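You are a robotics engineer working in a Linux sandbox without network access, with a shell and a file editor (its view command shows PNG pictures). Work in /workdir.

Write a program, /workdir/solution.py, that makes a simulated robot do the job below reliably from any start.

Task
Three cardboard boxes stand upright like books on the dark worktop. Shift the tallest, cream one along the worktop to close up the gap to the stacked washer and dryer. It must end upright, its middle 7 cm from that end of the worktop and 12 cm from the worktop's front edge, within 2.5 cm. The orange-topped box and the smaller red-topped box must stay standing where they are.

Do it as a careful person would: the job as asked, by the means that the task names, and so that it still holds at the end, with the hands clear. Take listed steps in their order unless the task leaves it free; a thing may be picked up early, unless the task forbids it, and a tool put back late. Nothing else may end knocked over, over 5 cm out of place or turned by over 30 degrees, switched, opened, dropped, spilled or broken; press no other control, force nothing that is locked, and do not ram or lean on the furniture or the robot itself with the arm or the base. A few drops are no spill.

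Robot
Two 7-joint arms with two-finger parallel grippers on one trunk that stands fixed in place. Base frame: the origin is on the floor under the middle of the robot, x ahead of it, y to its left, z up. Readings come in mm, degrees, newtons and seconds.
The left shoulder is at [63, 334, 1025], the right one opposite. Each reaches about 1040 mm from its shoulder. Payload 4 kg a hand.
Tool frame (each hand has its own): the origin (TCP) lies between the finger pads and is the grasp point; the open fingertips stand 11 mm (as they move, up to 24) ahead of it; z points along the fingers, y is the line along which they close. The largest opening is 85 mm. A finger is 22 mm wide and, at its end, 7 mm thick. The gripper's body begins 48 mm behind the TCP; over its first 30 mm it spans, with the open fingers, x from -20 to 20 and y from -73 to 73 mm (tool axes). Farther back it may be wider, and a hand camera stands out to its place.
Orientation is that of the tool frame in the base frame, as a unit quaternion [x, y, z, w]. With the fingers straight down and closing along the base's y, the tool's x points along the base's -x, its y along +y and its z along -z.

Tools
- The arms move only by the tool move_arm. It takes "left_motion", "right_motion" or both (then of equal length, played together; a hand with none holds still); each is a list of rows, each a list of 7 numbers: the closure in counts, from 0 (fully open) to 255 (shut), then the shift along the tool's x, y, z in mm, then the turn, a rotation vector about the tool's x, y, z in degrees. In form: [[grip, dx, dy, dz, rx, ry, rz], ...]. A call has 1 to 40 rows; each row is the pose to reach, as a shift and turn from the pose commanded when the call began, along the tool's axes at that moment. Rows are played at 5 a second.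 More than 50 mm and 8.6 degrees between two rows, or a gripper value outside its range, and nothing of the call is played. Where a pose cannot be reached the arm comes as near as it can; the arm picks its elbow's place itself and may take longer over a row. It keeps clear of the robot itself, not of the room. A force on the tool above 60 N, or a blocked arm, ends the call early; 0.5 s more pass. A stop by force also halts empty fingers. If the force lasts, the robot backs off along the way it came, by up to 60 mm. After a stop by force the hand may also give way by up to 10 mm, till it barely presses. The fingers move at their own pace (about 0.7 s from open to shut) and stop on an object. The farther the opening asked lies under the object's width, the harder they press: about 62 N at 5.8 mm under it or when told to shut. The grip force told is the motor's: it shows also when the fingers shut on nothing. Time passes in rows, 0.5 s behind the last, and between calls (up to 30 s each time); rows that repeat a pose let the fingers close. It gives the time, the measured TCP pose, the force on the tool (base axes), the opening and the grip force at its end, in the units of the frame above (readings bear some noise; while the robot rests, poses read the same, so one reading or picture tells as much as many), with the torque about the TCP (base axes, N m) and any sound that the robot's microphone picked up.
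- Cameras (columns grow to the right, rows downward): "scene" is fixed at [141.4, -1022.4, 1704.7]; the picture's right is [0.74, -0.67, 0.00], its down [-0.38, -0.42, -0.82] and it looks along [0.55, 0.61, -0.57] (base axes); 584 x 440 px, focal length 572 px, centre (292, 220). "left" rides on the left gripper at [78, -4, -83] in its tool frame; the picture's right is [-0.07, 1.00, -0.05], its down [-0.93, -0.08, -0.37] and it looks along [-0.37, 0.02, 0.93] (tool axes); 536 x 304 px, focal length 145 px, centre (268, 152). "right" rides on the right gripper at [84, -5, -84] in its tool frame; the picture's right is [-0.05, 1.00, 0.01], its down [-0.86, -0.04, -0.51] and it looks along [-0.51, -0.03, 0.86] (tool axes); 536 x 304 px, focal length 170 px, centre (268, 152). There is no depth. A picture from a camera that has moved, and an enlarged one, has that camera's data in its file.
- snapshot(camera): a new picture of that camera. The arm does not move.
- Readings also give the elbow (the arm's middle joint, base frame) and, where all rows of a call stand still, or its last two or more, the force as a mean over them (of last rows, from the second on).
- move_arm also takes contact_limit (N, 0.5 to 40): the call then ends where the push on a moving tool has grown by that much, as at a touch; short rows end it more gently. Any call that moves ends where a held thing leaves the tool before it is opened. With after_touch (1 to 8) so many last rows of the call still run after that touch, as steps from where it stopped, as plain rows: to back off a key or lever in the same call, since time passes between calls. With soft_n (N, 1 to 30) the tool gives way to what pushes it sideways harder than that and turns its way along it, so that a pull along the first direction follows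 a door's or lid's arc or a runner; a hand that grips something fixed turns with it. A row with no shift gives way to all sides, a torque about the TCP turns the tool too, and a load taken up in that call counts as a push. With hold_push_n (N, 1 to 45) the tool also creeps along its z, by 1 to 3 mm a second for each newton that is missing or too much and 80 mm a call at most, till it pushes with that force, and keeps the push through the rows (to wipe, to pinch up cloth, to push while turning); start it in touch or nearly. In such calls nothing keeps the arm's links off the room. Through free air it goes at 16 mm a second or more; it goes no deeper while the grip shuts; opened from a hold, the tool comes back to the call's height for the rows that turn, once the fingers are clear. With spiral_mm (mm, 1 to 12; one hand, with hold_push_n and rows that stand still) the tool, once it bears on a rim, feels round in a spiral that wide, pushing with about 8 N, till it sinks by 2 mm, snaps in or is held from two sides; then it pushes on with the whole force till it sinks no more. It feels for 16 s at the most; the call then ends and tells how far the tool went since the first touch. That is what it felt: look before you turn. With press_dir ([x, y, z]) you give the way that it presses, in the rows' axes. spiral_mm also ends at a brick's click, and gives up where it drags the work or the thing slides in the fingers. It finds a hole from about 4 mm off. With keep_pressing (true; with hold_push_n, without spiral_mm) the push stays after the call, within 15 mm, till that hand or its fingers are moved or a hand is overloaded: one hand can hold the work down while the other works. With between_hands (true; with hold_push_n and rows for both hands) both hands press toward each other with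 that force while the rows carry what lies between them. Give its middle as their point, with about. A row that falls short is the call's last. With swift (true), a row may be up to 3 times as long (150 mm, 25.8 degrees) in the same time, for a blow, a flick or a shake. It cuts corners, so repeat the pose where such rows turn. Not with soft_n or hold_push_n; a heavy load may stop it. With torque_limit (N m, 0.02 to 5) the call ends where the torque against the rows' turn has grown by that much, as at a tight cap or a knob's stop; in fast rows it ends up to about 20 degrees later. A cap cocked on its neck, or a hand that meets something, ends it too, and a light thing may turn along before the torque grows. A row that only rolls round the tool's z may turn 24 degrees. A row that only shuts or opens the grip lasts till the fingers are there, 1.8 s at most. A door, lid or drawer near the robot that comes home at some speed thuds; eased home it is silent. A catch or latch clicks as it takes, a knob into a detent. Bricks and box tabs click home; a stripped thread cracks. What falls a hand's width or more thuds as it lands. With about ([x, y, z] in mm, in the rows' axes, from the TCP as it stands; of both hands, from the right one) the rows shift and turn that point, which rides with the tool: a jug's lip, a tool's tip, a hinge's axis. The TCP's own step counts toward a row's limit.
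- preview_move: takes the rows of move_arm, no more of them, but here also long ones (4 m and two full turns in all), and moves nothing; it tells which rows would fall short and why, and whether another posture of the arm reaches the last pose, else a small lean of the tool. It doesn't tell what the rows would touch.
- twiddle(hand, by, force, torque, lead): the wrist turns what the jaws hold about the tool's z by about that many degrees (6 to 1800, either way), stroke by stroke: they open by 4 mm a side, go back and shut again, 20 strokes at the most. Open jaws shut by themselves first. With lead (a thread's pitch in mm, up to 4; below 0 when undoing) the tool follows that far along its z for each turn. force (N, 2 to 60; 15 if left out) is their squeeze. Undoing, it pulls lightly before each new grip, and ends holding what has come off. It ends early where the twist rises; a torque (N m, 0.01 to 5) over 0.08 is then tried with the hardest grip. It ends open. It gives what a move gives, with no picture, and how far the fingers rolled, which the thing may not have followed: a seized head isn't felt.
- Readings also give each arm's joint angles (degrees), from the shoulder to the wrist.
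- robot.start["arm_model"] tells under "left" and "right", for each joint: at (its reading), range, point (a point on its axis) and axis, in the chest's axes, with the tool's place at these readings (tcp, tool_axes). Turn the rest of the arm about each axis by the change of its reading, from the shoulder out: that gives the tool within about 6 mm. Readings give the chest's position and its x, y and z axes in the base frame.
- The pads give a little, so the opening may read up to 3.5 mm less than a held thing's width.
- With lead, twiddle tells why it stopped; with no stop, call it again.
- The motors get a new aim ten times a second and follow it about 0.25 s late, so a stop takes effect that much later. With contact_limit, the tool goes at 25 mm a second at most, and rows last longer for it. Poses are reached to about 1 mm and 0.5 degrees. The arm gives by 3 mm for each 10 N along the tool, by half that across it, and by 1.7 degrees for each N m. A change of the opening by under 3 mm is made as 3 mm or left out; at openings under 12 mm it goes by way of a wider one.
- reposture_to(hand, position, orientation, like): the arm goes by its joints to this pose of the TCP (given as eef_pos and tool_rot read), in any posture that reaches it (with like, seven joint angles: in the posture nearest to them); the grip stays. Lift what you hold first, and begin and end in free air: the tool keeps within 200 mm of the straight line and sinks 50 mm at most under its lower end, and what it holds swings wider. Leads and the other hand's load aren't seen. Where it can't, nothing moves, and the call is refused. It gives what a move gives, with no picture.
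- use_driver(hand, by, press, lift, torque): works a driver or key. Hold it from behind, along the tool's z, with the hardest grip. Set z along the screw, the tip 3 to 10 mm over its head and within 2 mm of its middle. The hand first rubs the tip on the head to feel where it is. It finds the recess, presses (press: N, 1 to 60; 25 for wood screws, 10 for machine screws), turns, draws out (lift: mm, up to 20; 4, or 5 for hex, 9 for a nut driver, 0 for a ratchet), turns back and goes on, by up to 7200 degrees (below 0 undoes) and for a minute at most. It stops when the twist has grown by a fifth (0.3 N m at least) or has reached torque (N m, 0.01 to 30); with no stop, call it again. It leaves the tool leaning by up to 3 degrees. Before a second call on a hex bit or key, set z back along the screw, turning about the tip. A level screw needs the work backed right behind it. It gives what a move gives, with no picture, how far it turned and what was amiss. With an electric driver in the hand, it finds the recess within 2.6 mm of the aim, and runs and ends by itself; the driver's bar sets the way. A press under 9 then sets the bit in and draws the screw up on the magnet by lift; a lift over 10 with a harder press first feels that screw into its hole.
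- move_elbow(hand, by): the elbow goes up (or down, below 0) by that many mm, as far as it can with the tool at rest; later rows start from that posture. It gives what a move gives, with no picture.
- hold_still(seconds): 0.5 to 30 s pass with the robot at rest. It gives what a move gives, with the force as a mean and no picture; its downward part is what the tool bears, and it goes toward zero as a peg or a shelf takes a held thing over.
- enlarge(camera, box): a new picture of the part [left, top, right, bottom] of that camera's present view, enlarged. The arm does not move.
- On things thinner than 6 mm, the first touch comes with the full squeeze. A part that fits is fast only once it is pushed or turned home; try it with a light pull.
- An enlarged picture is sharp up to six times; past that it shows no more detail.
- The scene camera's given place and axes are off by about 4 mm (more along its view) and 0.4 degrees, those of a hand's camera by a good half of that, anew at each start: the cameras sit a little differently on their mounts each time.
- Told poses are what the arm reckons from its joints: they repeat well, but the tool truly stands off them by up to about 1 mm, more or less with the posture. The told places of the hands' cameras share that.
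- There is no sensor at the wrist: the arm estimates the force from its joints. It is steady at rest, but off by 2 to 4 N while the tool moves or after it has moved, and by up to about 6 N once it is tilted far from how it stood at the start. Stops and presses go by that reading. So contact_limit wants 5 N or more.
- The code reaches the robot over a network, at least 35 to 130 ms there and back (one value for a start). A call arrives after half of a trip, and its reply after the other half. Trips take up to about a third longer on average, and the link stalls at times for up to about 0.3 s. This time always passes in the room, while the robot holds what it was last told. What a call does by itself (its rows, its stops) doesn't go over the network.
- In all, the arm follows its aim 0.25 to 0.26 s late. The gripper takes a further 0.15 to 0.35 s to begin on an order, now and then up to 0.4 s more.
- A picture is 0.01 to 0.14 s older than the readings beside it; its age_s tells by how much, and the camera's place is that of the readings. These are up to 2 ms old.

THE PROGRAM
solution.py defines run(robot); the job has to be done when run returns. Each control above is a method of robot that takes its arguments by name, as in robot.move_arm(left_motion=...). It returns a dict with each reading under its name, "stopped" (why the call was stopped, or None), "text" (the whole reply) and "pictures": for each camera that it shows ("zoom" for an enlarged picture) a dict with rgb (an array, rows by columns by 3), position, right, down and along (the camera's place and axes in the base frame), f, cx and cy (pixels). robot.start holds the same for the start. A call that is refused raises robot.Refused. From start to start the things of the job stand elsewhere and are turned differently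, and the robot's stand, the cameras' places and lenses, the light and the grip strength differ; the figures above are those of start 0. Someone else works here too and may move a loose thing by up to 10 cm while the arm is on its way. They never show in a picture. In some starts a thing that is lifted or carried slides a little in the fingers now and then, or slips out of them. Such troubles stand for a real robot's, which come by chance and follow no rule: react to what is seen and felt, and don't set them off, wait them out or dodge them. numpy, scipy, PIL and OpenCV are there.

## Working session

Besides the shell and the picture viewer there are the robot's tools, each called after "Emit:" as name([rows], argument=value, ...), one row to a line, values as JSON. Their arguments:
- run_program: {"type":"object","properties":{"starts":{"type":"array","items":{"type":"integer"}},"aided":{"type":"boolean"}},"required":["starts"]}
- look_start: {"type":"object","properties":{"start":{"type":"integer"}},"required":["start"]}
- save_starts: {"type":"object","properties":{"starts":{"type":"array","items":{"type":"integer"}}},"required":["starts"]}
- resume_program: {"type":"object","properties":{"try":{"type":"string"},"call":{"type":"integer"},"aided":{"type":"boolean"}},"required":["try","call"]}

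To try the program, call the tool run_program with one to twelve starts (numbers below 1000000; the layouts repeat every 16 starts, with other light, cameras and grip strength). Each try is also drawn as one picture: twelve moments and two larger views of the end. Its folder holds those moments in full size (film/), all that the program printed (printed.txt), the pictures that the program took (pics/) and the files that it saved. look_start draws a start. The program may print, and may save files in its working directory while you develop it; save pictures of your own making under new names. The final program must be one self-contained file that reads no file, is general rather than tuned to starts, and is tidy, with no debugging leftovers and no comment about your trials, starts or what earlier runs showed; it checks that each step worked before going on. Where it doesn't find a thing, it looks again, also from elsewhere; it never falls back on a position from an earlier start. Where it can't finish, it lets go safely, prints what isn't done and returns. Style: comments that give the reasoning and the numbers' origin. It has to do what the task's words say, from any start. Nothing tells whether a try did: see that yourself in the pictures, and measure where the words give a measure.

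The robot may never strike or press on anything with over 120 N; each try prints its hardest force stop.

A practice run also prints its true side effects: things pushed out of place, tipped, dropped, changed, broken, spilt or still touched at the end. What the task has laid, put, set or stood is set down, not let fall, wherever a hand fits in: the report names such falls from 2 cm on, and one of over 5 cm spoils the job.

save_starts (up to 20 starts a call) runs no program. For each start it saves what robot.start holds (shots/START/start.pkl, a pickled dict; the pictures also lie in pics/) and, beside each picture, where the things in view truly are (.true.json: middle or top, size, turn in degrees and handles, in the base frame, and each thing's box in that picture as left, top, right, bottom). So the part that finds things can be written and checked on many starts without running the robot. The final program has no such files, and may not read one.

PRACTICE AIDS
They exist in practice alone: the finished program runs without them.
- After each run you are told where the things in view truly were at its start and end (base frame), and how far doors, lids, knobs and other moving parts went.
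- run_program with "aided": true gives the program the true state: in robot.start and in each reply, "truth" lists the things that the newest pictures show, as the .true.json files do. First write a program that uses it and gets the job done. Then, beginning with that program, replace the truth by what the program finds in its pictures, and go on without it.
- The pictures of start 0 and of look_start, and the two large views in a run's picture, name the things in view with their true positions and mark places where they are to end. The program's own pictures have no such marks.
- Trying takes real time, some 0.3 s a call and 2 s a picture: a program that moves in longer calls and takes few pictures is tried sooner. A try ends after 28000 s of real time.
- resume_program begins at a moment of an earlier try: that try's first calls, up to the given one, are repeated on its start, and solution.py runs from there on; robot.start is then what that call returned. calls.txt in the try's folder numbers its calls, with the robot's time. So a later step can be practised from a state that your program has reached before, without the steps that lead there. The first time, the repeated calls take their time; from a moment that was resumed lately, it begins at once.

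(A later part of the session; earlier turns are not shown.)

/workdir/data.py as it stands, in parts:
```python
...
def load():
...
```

Emit:
run_program(starts=[221,222,223,5003,21464,77777,130580,314159,500012,654329,808085,999990])

```text
start 221: the program ran to its end; ended at 75 s after 33 calls; force stops 0; side effects: none; picture: runs/017_start221/film.png
truly, at the start (base frame, mm): household box middle [671.0, -54.0, 998.0], turned -25.0 degrees; dark worktop top [753.0, -420.0, 899.0], turned -95.0 degrees; household box middle [672.0, -240.0, 973.0], turned -113.0 degrees; household box middle [668.0, -578.0, 963.0], turned -117.0 degrees; washing machine power button middle [673.0, 180.0, 831.0], slid to -0.0 (shut 0.0, open 3.0); washing machine start button middle [673.0, 180.0, 784.0], slid to -0.0 (shut 0.0, open 3.0)
truly, at the end (base frame, mm): household box middle [783.0, 39.0, 998.0], turned -6.0 degrees; dark worktop top [753.0, -420.0, 899.0], turned -95.0 degrees; household box middle [672.0, -240.0, 973.0], turned -113.0 degrees; household box middle [668.0, -578.0, 963.0], turned -117.0 degrees; washing machine power button middle [673.0, 180.0, 831.0], slid to -0.0 (shut 0.0, open 3.0); washing machine start button middle [673.0, 180.0, 784.0], slid to -0.0 (shut 0.0, open 3.0); tumble dryer door middle [710.0, 446.0, 1374.0], turned to 0.0 degrees (shut 0.0, open 115.0); mini oven door middle [922.0, -200.0, 1111.0], turned to 0.0 degrees (shut 0.0, open 86.0); tumble dryer condenser door middle [720.0, 557.0, 986.0], turned to 0.0 degrees (shut 0.0, open 110.0)
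truly, parts that move: washing machine power button slides from 0 (shut) to 3 (open) mm: -0 at the start, -0 to -0 on the way, -0 at the end; washing machine start button slides from 0 (shut) to 3 (open) mm: -0 at the start, -0 to -0 on the way, -0 at the end; tumble dryer door turns from 0 (shut) to 115 (open) degrees: 0 at the start, 0 to 0 on the way, 0 at the end; tumble dryer condenser door turns from 0 (shut) to 110 (open) degrees: 0 at the start, 0 to 0 on the way, 0 at the end; mini oven temperature dial turns from 0 (shut) to 240 (open) degrees: 0 at the start, 0 to 0 on the way, 0 at the end; mini oven function dial turns from 0 (shut) to 140 (open) degrees: 0 at the start, 0 to 0 on the way, 0 at the end; mini oven door turns from 0 (shut) to 86 (open) degrees: 0 at the start, 0 to 0 on the way, 0 at the end; mini oven rack slides from 0 (shut) to 140 (open) mm: 0 at the start, 0 to 0 on the way, 0 at the end
Done: the cream box stands 71 mm from the worktop's end and 118 mm from its front edge.

start 222: the program ran to its end; ended at 81 s after 36 calls; force stops 0; side effects: none; picture: runs/017_start222/film.png
truly, at the start (base frame, mm): household box middle [771.0, -151.0, 1003.0], turned -24.0 degrees; dark worktop top [830.0, -332.0, 904.0], turned -91.0 degrees; household box middle [742.0, -7.0, 978.0], turned -139.0 degrees; household box middle [856.0, -541.0, 968.0], turned -122.0 degrees; washing machine power button middle [701.0, 259.0, 836.0], slid to -0.0 (shut 0.0, open 3.0)
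truly, at the end (base frame, mm): household box middle [821.0, 124.0, 1003.0], turned -1.0 degrees; dark worktop top [830.0, -332.0, 904.0], turned -91.0 degrees; household box middle [742.0, -7.0, 978.0], turned -139.0 degrees; household box middle [856.0, -541.0, 968.0], turned -122.0 degrees; washing machine power button middle [701.0, 259.0, 836.0], slid to -0.0 (shut 0.0, open 3.0); washing machine start button middle [701.0, 259.0, 789.0], slid to -0.0 (shut 0.0, open 3.0); mini oven door middle [981.0, -99.0, 1116.0], turned to 0.0 degrees (shut 0.0, open 86.0); tumble dryer door middle [717.0, 527.0, 1379.0], turned to 0.0 degrees (shut 0.0, open 115.0)
truly, parts that move: washing machine power button slides from 0 (shut) to 3 (open) mm: -0 at the start, -0 to -0 on the way, -0 at the end; tumble dryer door turns from 0 (shut) to 115 (open) degrees: 0 at the start, 0 to 0 on the way, 0 at the end; mini oven door turns from 0 (shut) to 86 (open) degrees: 0 at the start, 0 to 0 on the way, 0 at the end; mini oven temperature dial turns from 0 (shut) to 240 (open) degrees: 0 at the start, 0 to 0 on the way, 0 at the end; mini oven function dial turns from 0 (shut) to 140 (open) degrees: 0 at the start, 0 to 0 on the way, 0 at the end; mini oven timer dial turns from 0 (shut) to 240 (open) degrees: 0 at the start, 0 to 0 on the way, 0 at the end; worktop drawer slides from 0 (shut) to 400 (open) mm: 0 at the start, 0 to 0 on the way, 0 at the end; mini oven rack slides from 0 (shut) to 140 (open) mm: 0 at the start, 0 to 0 on the way, 0 at the end
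Done: the cream box stands 74 mm from the worktop's end and 122 mm from its front edge.

start 223: the program ran to its end; ended at 88 s after 42 calls; force stops 0; side effects: none; picture: runs/017_start223/film.png
truly, at the start (base frame, mm): household box middle [804.0, -168.0, 1012.0], turned -8.0 degrees; dark worktop top [775.0, -315.0, 915.0], turned -90.0 degrees; household box middle [787.0, -43.0, 988.0], turned 23.0 degrees; household box middle [684.0, -750.0, 978.0], turned 150.0 degrees; washing machine power button middle [638.0, 275.0, 847.0], slid to -0.0 (shut 0.0, open 3.0); washing machine start button middle [638.0, 275.0, 800.0], slid to -0.0 (shut 0.0, open 3.0)
truly, at the end (base frame, mm): household box middle [763.0, 146.0, 1012.0], turned -1.0 degrees; dark worktop top [775.0, -315.0, 915.0], turned -90.0 degrees; household box middle [787.0, -43.0, 988.0], turned 23.0 degrees; household box middle [684.0, -750.0, 978.0], turned 150.0 degrees; washing machine power button middle [638.0, 275.0, 847.0], slid to -0.0 (shut 0.0, open 3.0); tumble dryer door middle [650.0, 542.0, 1391.0], turned to 0.0 degrees (shut 0.0, open 115.0); tumble dryer condenser door middle [649.0, 654.0, 1003.0], turned to 0.0 degrees (shut 0.0, open 110.0); washing machine start button middle [638.0, 275.0, 800.0], slid to -0.0 (shut 0.0, open 3.0); mini oven door middle [922.0, -80.0, 1127.0], turned to 0.0 degrees (shut 0.0, open 86.0)
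truly, parts that move: washing machine power button slides from 0 (shut) to 3 (open) mm: -0 at the start, -0 to -0 on the way, -0 at the end; washing machine start button slides from 0 (shut) to 3 (open) mm: -0 at the start, -0 to -0 on the way, -0 at the end; tumble dryer door turns from 0 (shut) to 115 (open) degrees: 0 at the start, 0 to 0 on the way, 0 at the end; tumble dryer condenser door turns from 0 (shut) to 110 (open) degrees: 0 at the start, 0 to 0 on the way, 0 at the end; mini oven temperature dial turns from 0 (shut) to 240 (open) degrees: 0 at the start, 0 to 0 on the way, 0 at the end; mini oven door turns from 0 (shut) to 86 (open) degrees: 0 at the start, 0 to 0 on the way, 0 at the end; mini oven function dial turns from 0 (shut) to 140 (open) degrees: 0 at the start, 0 to 0 on the way, 0 at the end; mini oven timer dial turns from 0 (shut) to 240 (open) degrees: 0 at the start, 0 to 0 on the way, 0 at the end
Done: the cream box stands 70 mm from the worktop's end and 120 mm from its front edge.

start 5003: the program ran to its end; ended at 84 s after 39 calls; force stops 0; side effects: none; picture: runs/017_start5003/film.png
truly, at the start (base frame, mm): household box middle [782.0, -31.0, 996.0], turned -17.0 degrees; dark worktop top [882.0, -281.0, 902.0], turned -84.0 degrees; household box middle [836.0, 64.0, 973.0], turned 142.0 degrees; household box middle [827.0, -362.0, 963.0], turned 111.0 degrees
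truly, at the end (base frame, mm): household box middle [815.0, 173.0, 996.0], turned 7.0 degrees; dark worktop top [882.0, -281.0, 902.0], turned -84.0 degrees; household box middle [836.0, 64.0, 973.0], turned 142.0 degrees; household box middle [827.0, -362.0, 963.0], turned 111.0 degrees; washing machine power button middle [680.0, 290.0, 834.0], slid to -0.0 (shut 0.0, open 3.0); tumble dryer door middle [661.0, 558.0, 1378.0], turned to 0.0 degrees (shut 0.0, open 115.0); washing machine start button middle [680.0, 290.0, 787.0], slid to -0.0 (shut 0.0, open 3.0); tumble dryer condenser door middle [648.0, 669.0, 990.0], turned to 0.0 degrees (shut 0.0, open 110.0); mini oven door middle [1001.0, -30.0, 1114.0], turned to 0.0 degrees (shut 0.0, open 86.0)
truly, parts that move: tumble dryer door turns from 0 (shut) to 115 (open) degrees: 0 at the start, 0 to 0 on the way, 0 at the end; tumble dryer condenser door turns from 0 (shut) to 110 (open) degrees: 0 at the start, 0 to 0 on the way, 0 at the end; mini oven door turns from 0 (shut) to 86 (open) degrees: 0 at the start, 0 to 0 on the way, 0 at the end; mini oven temperature dial turns from 0 (shut) to 240 (open) degrees: 0 at the start, 0 to 0 on the way, 0 at the end; mini oven function dial turns from 0 (shut) to 140 (open) degrees: 0 at the start, 0 to 0 on the way, 0 at the end; mini oven timer dial turns from 0 (shut) to 240 (open) degrees: 0 at the start, 0 to 0 on the way, 0 at the end; washing machine power button slides from 0 (shut) to 3 (open) mm: -0 at the start, -0 to -0 on the way, -0 at the end; washing machine start button slides from 0 (shut) to 3 (open) mm: -0 at the start, -0 to -0 on the way, -0 at the end
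Done: the cream box stands 72 mm from the worktop's end and 121 mm from its front edge.

start 21464: the program ran to its end; ended at 99 s after 46 calls; force stops 0; side effects: none; picture: runs/017_start21464/film.png
truly, at the start (base frame, mm): household box middle [759.0, -507.0, 996.0], turned -22.0 degrees; dark worktop top [837.0, -374.0, 899.0], turned -93.0 degrees; household box middle [800.0, -200.0, 972.0], turned 61.0 degrees; household box middle [806.0, -710.0, 962.0], turned -143.0 degrees
truly, at the end (base frame, mm): household box middle [844.0, 83.0, 996.0], turned -3.0 degrees; dark worktop top [837.0, -374.0, 899.0], turned -93.0 degrees; household box middle [800.0, -200.0, 972.0], turned 61.0 degrees; household box middle [806.0, -710.0, 962.0], turned -143.0 degrees; washing machine power button middle [732.0, 222.0, 831.0], slid to -0.0 (shut 0.0, open 3.0); washing machine start button middle [732.0, 222.0, 784.0], slid to -0.0 (shut 0.0, open 3.0); mini oven door middle [996.0, -147.0, 1111.0], turned to 0.0 degrees (shut 0.0, open 86.0)
truly, parts that move: mini oven door turns from 0 (shut) to 86 (open) degrees: 0 at the start, 0 to 0 on the way, 0 at the end; mini oven temperature dial turns from 0 (shut) to 240 (open) degrees: 0 at the start, 0 to 0 on the way, 0 at the end; mini oven function dial turns from 0 (shut) to 140 (open) degrees: 0 at the start, 0 to 0 on the way, 0 at the end; mini oven timer dial turns from 0 (shut) to 240 (open) degrees: 0 at the start, 0 to 0 on the way, 0 at the end; blender speed dial turns from 0 (shut) to 120 (open) degrees: 0 at the start, 0 to 0 on the way, 0 at the end; drill bit case lid turns from 0 (shut) to 100 (open) degrees: 0 at the start, 0 to 0 on the way, 0 at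 the end; worktop drawer slides from 0 (shut) to 400 (open) mm: 0 at the start, 0 to 0 on the way, 0 at the end; blender jug rotor turns from 0 (shut) to 360 (open) degrees: 0 at the start, 0 to 0 on the way, 0 at the end
Done: the cream box stands 71 mm from the worktop's end and 121 mm from its front edge.

start 77777: the program ran to its end; ended at 98 s after 47 calls; force stops 0; side effects: none; picture: runs/017_start77777/film.png
truly, at the start (base frame, mm): household box middle [747.0, -361.0, 1005.0], turned -10.0 degrees; household box middle [849.0, -119.0, 981.0], turned -113.0 degrees; household box middle [798.0, -541.0, 971.0], turned 32.0 degrees
truly, at the end (base frame, mm): household box middle [762.0, 176.0, 1005.0], turned 3.0 degrees; dark worktop top [802.0, -282.0, 909.0], turned -87.0 degrees; household box middle [849.0, -119.0, 981.0], turned -113.0 degrees; household box middle [798.0, -541.0, 971.0], turned 32.0 degrees; washing machine power button middle [633.0, 299.0, 841.0], slid to -0.0 (shut 0.0, open 3.0); tumble dryer door middle [630.0, 568.0, 1385.0], turned to 0.0 degrees (shut 0.0, open 115.0); tumble dryer condenser door middle [623.0, 679.0, 996.0], turned to 0.0 degrees (shut 0.0, open 110.0); washing machine start button middle [633.0, 299.0, 794.0], slid to -0.0 (shut 0.0, open 3.0); mini oven door middle [936.0, -39.0, 1121.0], turned to 0.0 degrees (shut 0.0, open 86.0)
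truly, parts that move: tumble dryer door turns from 0 (shut) to 115 (open) degrees: 0 at the start, 0 to 0 on the way, 0 at the end; tumble dryer condenser door turns from 0 (shut) to 110 (open) degrees: 0 at the start, 0 to 0 on the way, 0 at the end; mini oven door turns from 0 (shut) to 86 (open) degrees: 0 at the start, 0 to 0 on the way, 0 at the end; washing machine power button slides from 0 (shut) to 3 (open) mm: -0 at the start, -0 to -0 on the way, -0 at the end; mini oven temperature dial turns from 0 (shut) to 240 (open) degrees: 0 at the start, 0 to 0 on the way, 0 at the end; mini oven function dial turns from 0 (shut) to 140 (open) degrees: 0 at the start, 0 to 0 on the way, 0 at the end; mini oven timer dial turns from 0 (shut) to 240 (open) degrees: 0 at the start, 0 to 0 on the way, 0 at the end; drill bit case lid turns from 0 (shut) to 100 (open) degrees: 0 at the start, 0 to 0 on the way, 0 at the end
Done: the cream box stands 70 mm from the worktop's end and 123 mm from its front edge.

start 130580: the program ran to its end; ended at 85 s after 40 calls; force stops 0; side effects: none; picture: runs/017_start130580/film.png
truly, at the start (base frame, mm): household box middle [830.0, -196.0, 1007.0], turned -5.0 degrees; dark worktop top [847.0, -346.0, 914.0], turned -90.0 degrees; household box middle [751.0, -83.0, 984.0], turned -10.0 degrees; household box middle [897.0, -709.0, 974.0], turned 87.0 degrees
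truly, at the end (base frame, mm): household box middle [827.0, 112.0, 1007.0], turned 0.0 degrees; dark worktop top [847.0, -346.0, 914.0], turned -90.0 degrees; household box middle [751.0, -83.0, 984.0], turned -10.0 degrees; household box middle [897.0, -709.0, 974.0], turned 87.0 degrees; washing machine power button middle [705.0, 243.0, 846.0], slid to -0.0 (shut 0.0, open 3.0); washing machine start button middle [705.0, 243.0, 799.0], slid to -0.0 (shut 0.0, open 3.0); mini oven door middle [992.0, -109.0, 1126.0], turned to 0.0 degrees (shut 0.0, open 86.0); tumble dryer door middle [715.0, 511.0, 1390.0], turned to 0.0 degrees (shut 0.0, open 115.0); tumble dryer condenser door middle [713.0, 623.0, 1001.0], turned to 0.0 degrees (shut 0.0, open 110.0)
truly, parts that move: tumble dryer door turns from 0 (shut) to 115 (open) degrees: 0 at the start, 0 to 0 on the way, 0 at the end; tumble dryer condenser door turns from 0 (shut) to 110 (open) degrees: 0 at the start, 0 to 0 on the way, 0 at the end; mini oven door turns from 0 (shut) to 86 (open) degrees: 0 at the start, 0 to 0 on the way, 0 at the end; mini oven temperature dial turns from 0 (shut) to 240 (open) degrees: 0 at the start, 0 to 0 on the way, 0 at the end; mini oven function dial turns from 0 (shut) to 140 (open) degrees: 0 at the start, 0 to 0 on the way, 0 at the end; mini oven timer dial turns from 0 (shut) to 240 (open) degrees: 0 at the start, 0 to 0 on the way, 0 at the end; worktop drawer slides from 0 (shut) to 400 (open) mm: 0 at the start, 0 to 0 on the way, 0 at the end; mini oven rack slides from 0 (shut) to 140 (open) mm: 0 at the start, 0 to 0 on the way, 0 at the end
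Done: the cream box stands 72 mm from the worktop's end and 121 mm from its front edge.

start 314159: the program ran to its end; ended at 96 s after 43 calls; force stops 0; side effects: none; picture: runs/017_start314159/film.png
truly, at the start (base frame, mm): household box middle [804.0, -168.0, 1012.0], turned -8.0 degrees; dark worktop top [775.0, -315.0, 915.0], turned -90.0 degrees; household box middle [787.0, -43.0, 988.0], turned 23.0 degrees; household box middle [684.0, -750.0, 978.0], turned 150.0 degrees
truly, at the end (base frame, mm): household box middle [763.0, 144.0, 1012.0], turned 0.0 degrees; dark worktop top [775.0, -315.0, 915.0], turned -90.0 degrees; household box middle [787.0, -43.0, 988.0], turned 23.0 degrees; household box middle [684.0, -750.0, 978.0], turned 150.0 degrees; tumble dryer door middle [650.0, 542.0, 1391.0], turned to 0.0 degrees (shut 0.0, open 115.0); tumble dryer condenser door middle [649.0, 654.0, 1003.0], turned to 0.0 degrees (shut 0.0, open 110.0); washing machine start button middle [638.0, 275.0, 800.0], slid to -0.0 (shut 0.0, open 3.0); mini oven door middle [922.0, -80.0, 1127.0], turned to 0.0 degrees (shut 0.0, open 86.0)
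truly, parts that move: tumble dryer door turns from 0 (shut) to 115 (open) degrees: 0 at the start, 0 to 0 on the way, 0 at the end; tumble dryer condenser door turns from 0 (shut) to 110 (open) degrees: 0 at the start, 0 to 0 on the way, 0 at the end; mini oven temperature dial turns from 0 (shut) to 240 (open) degrees: 0 at the start, 0 to 0 on the way, 0 at the end; mini oven function dial turns from 0 (shut) to 140 (open) degrees: 0 at the start, 0 to 0 on the way, 0 at the end; mini oven door turns from 0 (shut) to 86 (open) degrees: 0 at the start, 0 to 0 on the way, 0 at the end; mini oven timer dial turns from 0 (shut) to 240 (open) degrees: 0 at the start, 0 to 0 on the way, 0 at the end; mini oven rack slides from 0 (shut) to 140 (open) mm: 0 at the start, 0 to 0 on the way, 0 at the end; worktop drawer slides from 0 (shut) to 400 (open) mm: 0 at the start, 0 to 0 on the way, 0 at the end
Done: the cream box stands 69 mm from the worktop's end and 125 mm from its front edge.

start 500012: the program ran to its end; ended at 92 s after 45 calls; force stops 0; side effects: none; picture: runs/017_start500012/film.png
truly, at the start (base frame, mm): household box middle [731.0, -369.0, 1000.0], turned -8.0 degrees; household box middle [674.0, 60.0, 977.0], turned -32.0 degrees; household box middle [810.0, -679.0, 967.0], turned -135.0 degrees; washing machine power button middle [615.0, 311.0, 838.0], slid to -0.0 (shut 0.0, open 3.0); washing machine start button middle [615.0, 311.0, 791.0], slid to -0.0 (shut 0.0, open 3.0)
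truly, at the end (base frame, mm): household box middle [739.0, 178.0, 1000.0], turned 1.0 degrees; dark worktop top [768.0, -276.0, 906.0], turned -88.0 degrees; household box middle [674.0, 60.0, 977.0], turned -32.0 degrees; household box middle [810.0, -679.0, 967.0], turned -135.0 degrees; tumble dryer door middle [620.0, 579.0, 1382.0], turned to 0.0 degrees (shut 0.0, open 115.0); washing machine power button middle [615.0, 311.0, 838.0], slid to -0.0 (shut 0.0, open 3.0); tumble dryer condenser door middle [616.0, 690.0, 993.0], turned to 0.0 degrees (shut 0.0, open 110.0); washing machine start button middle [615.0, 311.0, 791.0], slid to -0.0 (shut 0.0, open 3.0); mini oven door middle [908.0, -36.0, 1118.0], turned to 0.0 degrees (shut 0.0, open 86.0)
truly, parts that move: washing machine power button slides from 0 (shut) to 3 (open) mm: -0 at the start, -0 to -0 on the way, -0 at the end; washing machine start button slides from 0 (shut) to 3 (open) mm: -0 at the start, -0 to -0 on the way, -0 at the end; tumble dryer door turns from 0 (shut) to 115 (open) degrees: 0 at the start, 0 to 0 on the way, 0 at the end; tumble dryer condenser door turns from 0 (shut) to 110 (open) degrees: 0 at the start, 0 to 0 on the way, 0 at the end; mini oven temperature dial turns from 0 (shut) to 240 (open) degrees: 0 at the start, 0 to 0 on the way, 0 at the end; mini oven function dial turns from 0 (shut) to 140 (open) degrees: 0 at the start, 0 to 0 on the way, 0 at the end; mini oven door turns from 0 (shut) to 86 (open) degrees: 0 at the start, 0 to 0 on the way, 0 at the end; mini oven timer dial turns from 0 (shut) to 240 (open) degrees: 0 at the start, 0 to 0 on the way, 0 at the end
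Done: the cream box stands 71 mm from the worktop's end and 122 mm from its front edge.

start 654329: the program ran to its end; ended at 92 s after 43 calls; force stops 0; side effects: none; picture: runs/017_start654329/film.png
truly, at the start (base frame, mm): household box middle [733.0, -364.0, 998.0], turned -10.0 degrees; dark worktop top [812.0, -359.0, 904.0], turned -95.0 degrees; household box middle [773.0, -51.0, 975.0], turned 130.0 degrees; household box middle [856.0, -646.0, 965.0], turned 17.0 degrees; washing machine power button middle [727.0, 240.0, 836.0], slid to -0.0 (shut 0.0, open 3.0)
truly, at the end (base frame, mm): household box middle [838.0, 98.0, 998.0], turned -4.0 degrees; dark worktop top [812.0, -359.0, 904.0], turned -95.0 degrees; household box middle [773.0, -51.0, 975.0], turned 130.0 degrees; household box middle [856.0, -646.0, 965.0], turned 17.0 degrees; mini oven door middle [979.0, -138.0, 1116.0], turned to 0.0 degrees (shut 0.0, open 86.0)
truly, parts that move: washing machine power button slides from 0 (shut) to 3 (open) mm: -0 at the start, -0 to -0 on the way, -0 at the end; mini oven door turns from 0 (shut) to 86 (open) degrees: 0 at the start, 0 to 0 on the way, 0 at the end; mini oven temperature dial turns from 0 (shut) to 240 (open) degrees: 0 at the start, 0 to 0 on the way, 0 at the end; mini oven function dial turns from 0 (shut) to 140 (open) degrees: 0 at the start, 0 to 0 on the way, 0 at the end; mini oven timer dial turns from 0 (shut) to 240 (open) degrees: 0 at the start, 0 to 0 on the way, 0 at the end; worktop drawer slides from 0 (shut) to 400 (open) mm: 0 at the start, 0 to 0 on the way, 0 at the end; drill bit case lid turns from 0 (shut) to 100 (open) degrees: 0 at the start, 0 to 0 on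 the way, 0 at the end; blender speed dial turns from 0 (shut) to 120 (open) degrees: 0 at the start, 0 to 0 on the way, 0 at the end
Done: the cream box stands 71 mm from the worktop's end and 120 mm from its front edge.

start 808085: the program ran to its end; ended at 81 s after 39 calls; force stops 0; side effects: none; picture: runs/017_start808085/film.png
truly, at the start (base frame, mm): household box middle [844.0, -209.0, 997.0], turned -34.0 degrees; dark worktop top [820.0, -403.0, 904.0], turned -95.0 degrees; household box middle [870.0, -60.0, 974.0], turned 17.0 degrees; household box middle [880.0, -551.0, 965.0], turned -60.0 degrees
truly, at the end (base frame, mm): household box middle [850.0, 49.0, 997.0], turned -5.0 degrees; dark worktop top [820.0, -403.0, 904.0], turned -95.0 degrees; household box middle [870.0, -60.0, 974.0], turned 17.0 degrees; household box middle [880.0, -551.0, 965.0], turned -60.0 degrees; washing machine power button middle [737.0, 197.0, 836.0], slid to -0.0 (shut 0.0, open 3.0); washing machine start button middle [737.0, 197.0, 789.0], slid to -0.0 (shut 0.0, open 3.0); mini oven door middle [988.0, -182.0, 1116.0], turned to 0.0 degrees (shut 0.0, open 86.0)
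truly, parts that move: mini oven door turns from 0 (shut) to 86 (open) degrees: 0 at the start, 0 to 0 on the way, 0 at the end; mini oven temperature dial turns from 0 (shut) to 240 (open) degrees: 0 at the start, 0 to 0 on the way, 0 at the end; mini oven function dial turns from 0 (shut) to 140 (open) degrees: 0 at the start, 0 to 0 on the way, 0 at the end; washing machine power button slides from 0 (shut) to 3 (open) mm: -0 at the start, -0 to -0 on the way, -0 at the end; mini oven timer dial turns from 0 (shut) to 240 (open) degrees: 0 at the start, 0 to 0 on the way, 0 at the end; mini oven rack slides from 0 (shut) to 140 (open) mm: 0 at the start, 0 to 0 on the way, 0 at the end; worktop drawer slides from 0 (shut) to 400 (open) mm: 0 at the start, 0 to 0 on the way, 0 at the end; drill bit case lid turns from 0 (shut) to 100 (open) degrees: -0 at the start, -0 to -0 on the way, -0 at the end
Done: the cream box stands 77 mm from the worktop's end and 125 mm from its front edge.

start 999990: the program ran to its end; ended at 88 s after 40 calls; force stops 0; side effects: none; picture: runs/017_start999990/film.png
truly, at the start (base frame, mm): household box middle [780.0, -242.0, 997.0], turned 5.0 degrees; dark worktop top [752.0, -387.0, 901.0], turned -91.0 degrees; household box middle [838.0, -68.0, 973.0], turned 155.0 degrees; household box middle [685.0, -683.0, 963.0], turned -58.0 degrees; washing machine power button middle [628.0, 205.0, 832.0], slid to -0.0 (shut 0.0, open 3.0); washing machine start button middle [628.0, 205.0, 786.0], slid to -0.0 (shut 0.0, open 3.0)
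truly, at the end (base frame, mm): household box middle [748.0, 70.0, 997.0], turned -1.0 degrees; dark worktop top [752.0, -387.0, 901.0], turned -91.0 degrees; household box middle [838.0, -68.0, 973.0], turned 155.0 degrees; household box middle [685.0, -683.0, 963.0], turned -58.0 degrees; tumble dryer door middle [645.0, 473.0, 1376.0], turned to 0.0 degrees (shut 0.0, open 115.0); washing machine power button middle [628.0, 205.0, 832.0], slid to -0.0 (shut 0.0, open 3.0); tumble dryer condenser door middle [647.0, 585.0, 988.0], turned to 0.0 degrees (shut 0.0, open 110.0); washing machine start button middle [628.0, 205.0, 786.0], slid to -0.0 (shut 0.0, open 3.0); mini oven door middle [904.0, -155.0, 1113.0], turned to 0.0 degrees (shut 0.0, open 86.0)
truly, parts that move: washing machine power button slides from 0 (shut) to 3 (open) mm: -0 at the start, -0 to -0 on the way, -0 at the end; washing machine start button slides from 0 (shut) to 3 (open) mm: -0 at the start, -0 to -0 on the way, -0 at the end; tumble dryer door turns from 0 (shut) to 115 (open) degrees: 0 at the start, 0 to 0 on the way, 0 at the end; tumble dryer condenser door turns from 0 (shut) to 110 (open) degrees: 0 at the start, 0 to 0 on the way, 0 at the end; mini oven temperature dial turns from 0 (shut) to 240 (open) degrees: 0 at the start, 0 to 0 on the way, 0 at the end; mini oven function dial turns from 0 (shut) to 140 (open) degrees: 0 at the start, 0 to 0 on the way, 0 at the end; mini oven door turns from 0 (shut) to 86 (open) degrees: 0 at the start, 0 to 0 on the way, 0 at the end; mini oven timer dial turns from 0 (shut) to 240 (open) degrees: 0 at the start, 0 to 0 on the way, 0 at the end
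Done: the cream box stands 71 mm from the worktop's end and 123 mm from its front edge.
```

```bash
cd /workdir && python - <<'E'
import numpy as np,glob,json
G={0:(796,130),1:(767,177),2:(774,164),3:(748,187),4:(833,114),5:(852,56),6:(752,73),7:(805,193),8:(851,85),9:(842,100),10:(784,106),11:(820,175),12:(745,184),13:(787,39),14:(827,128),15:(765,145)}
E={208:(793,128),209:(759,173),210:(769,160),211:(746,185),212:(828,113),213:(848,56),214:(747,74),215:(800,190),216:(847,83),217:(835,99),218:(783,103),219:(818,172),220:(741,181),221:(783,39),222:(821,124),223:(763,146),5003:(815,173),21464:(844,83),77777:(762,176),130580:(827,112),314159:(763,144),500012:(739,178),654329:(838,98),808085:(850,49),999990:(748,70)}
out=[]
for s,e in E.items():
    d=glob.glob(f'runs/01[467]_start{s}')[0]
    z=np.array([json.load(open(f))['position'][2] for f in sorted(glob.glob(d+'/pics/*_right.json'))][1:])
    low=z<z.min()+15
    out.append((s,round(float(np.hypot(*(np.array(e)-G[s%16]))),1),int((low[1:]&~low[:-1]).sum()),int((z>z[-1]+20).sum())))
print(len(out),'(start, miss mm, grips, survey views)'); print(out); print('worst',max(o[1] for o in out))
E
cmp solution.py tidy_014.py && cmp solution.py runs/017_start999990/solution.py && echo same; grep -c -E 'DBG|pickle|open\(' solution.py
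```

```text
25 (start, miss mm, grips, survey views)
[(208, 3.6, 2, 6), (209, 8.9, 1, 6), (210, 6.4, 1, 6), (211, 2.8, 1, 6), (212, 5.1, 1, 6), (213, 4.0, 1, 6), (214, 5.1, 1, 6), (215, 5.8, 1, 6), (216, 4.5, 1, 6), (217, 7.1, 1, 6), (218, 3.2, 1, 6), (219, 3.6, 1, 6), (220, 5.0, 1, 6), (221, 4.0, 1, 6), (222, 7.2, 1, 6), (223, 2.2, 1, 6), (5003, 5.4, 1, 6), (21464, 7.3, 1, 6), (77777, 5.1, 1, 6), (130580, 6.3, 1, 6), (314159, 2.2, 1, 6), (500012, 8.5, 1, 6), (654329, 4.5, 1, 6), (808085, 7.3, 1, 6), (999990, 5.0, 1, 6)]
worst 8.9
same
0
```

View /workdir/runs/017_start314159/film.png

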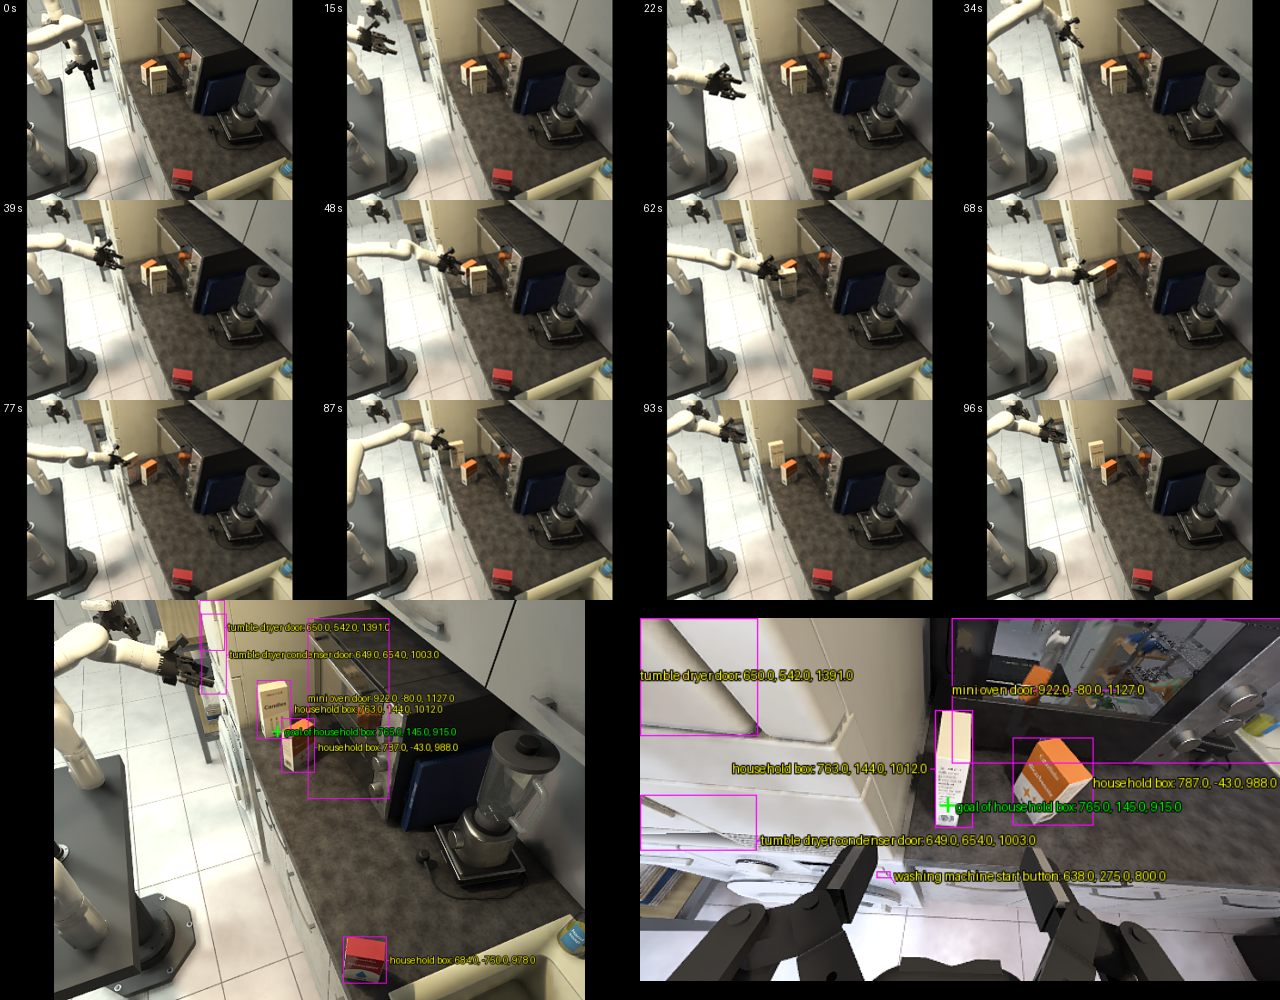

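View /workdir/runs/017_start808085/film.png

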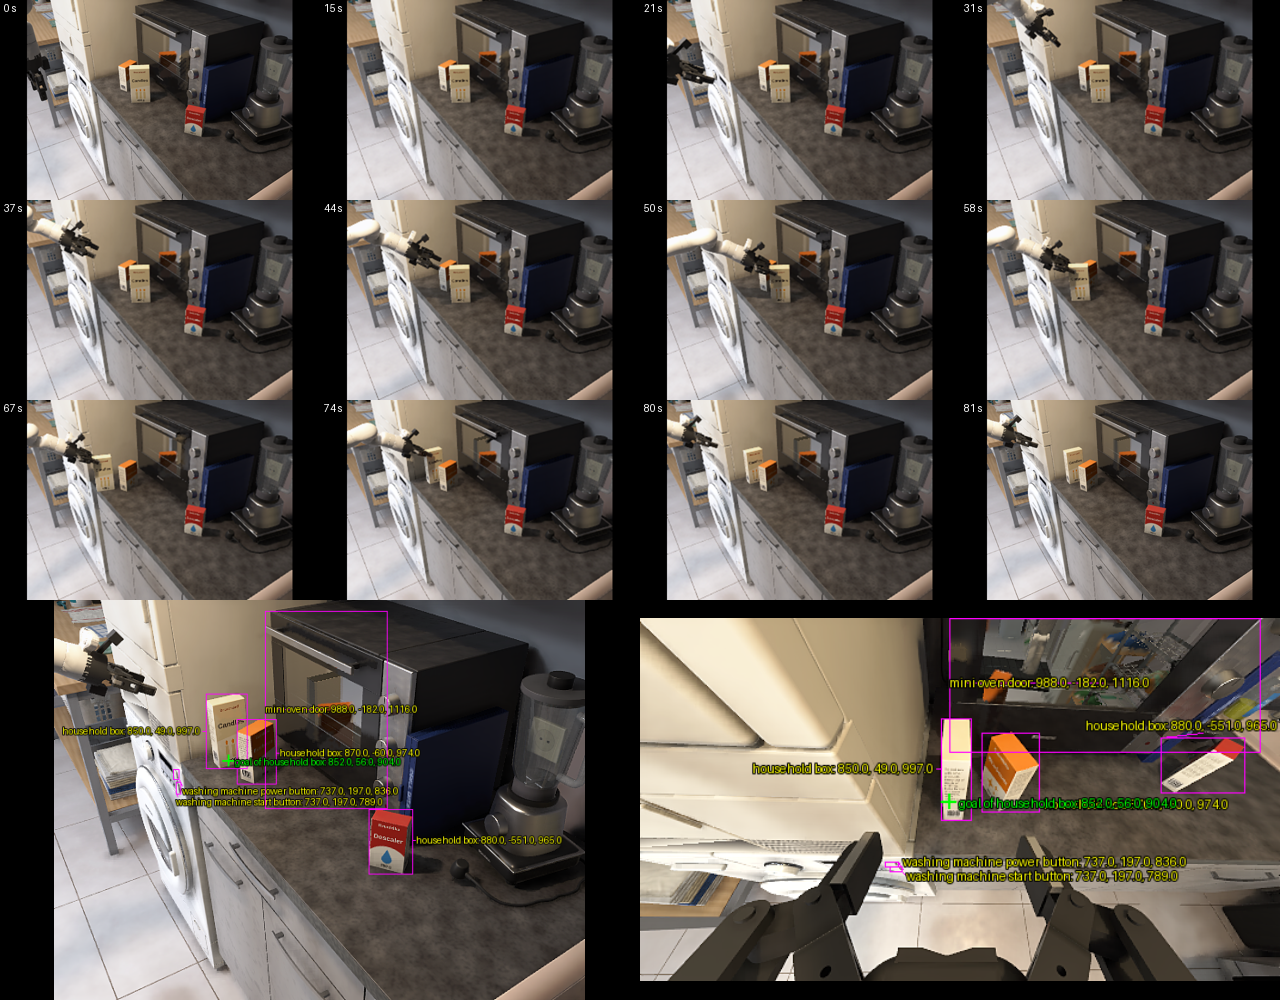

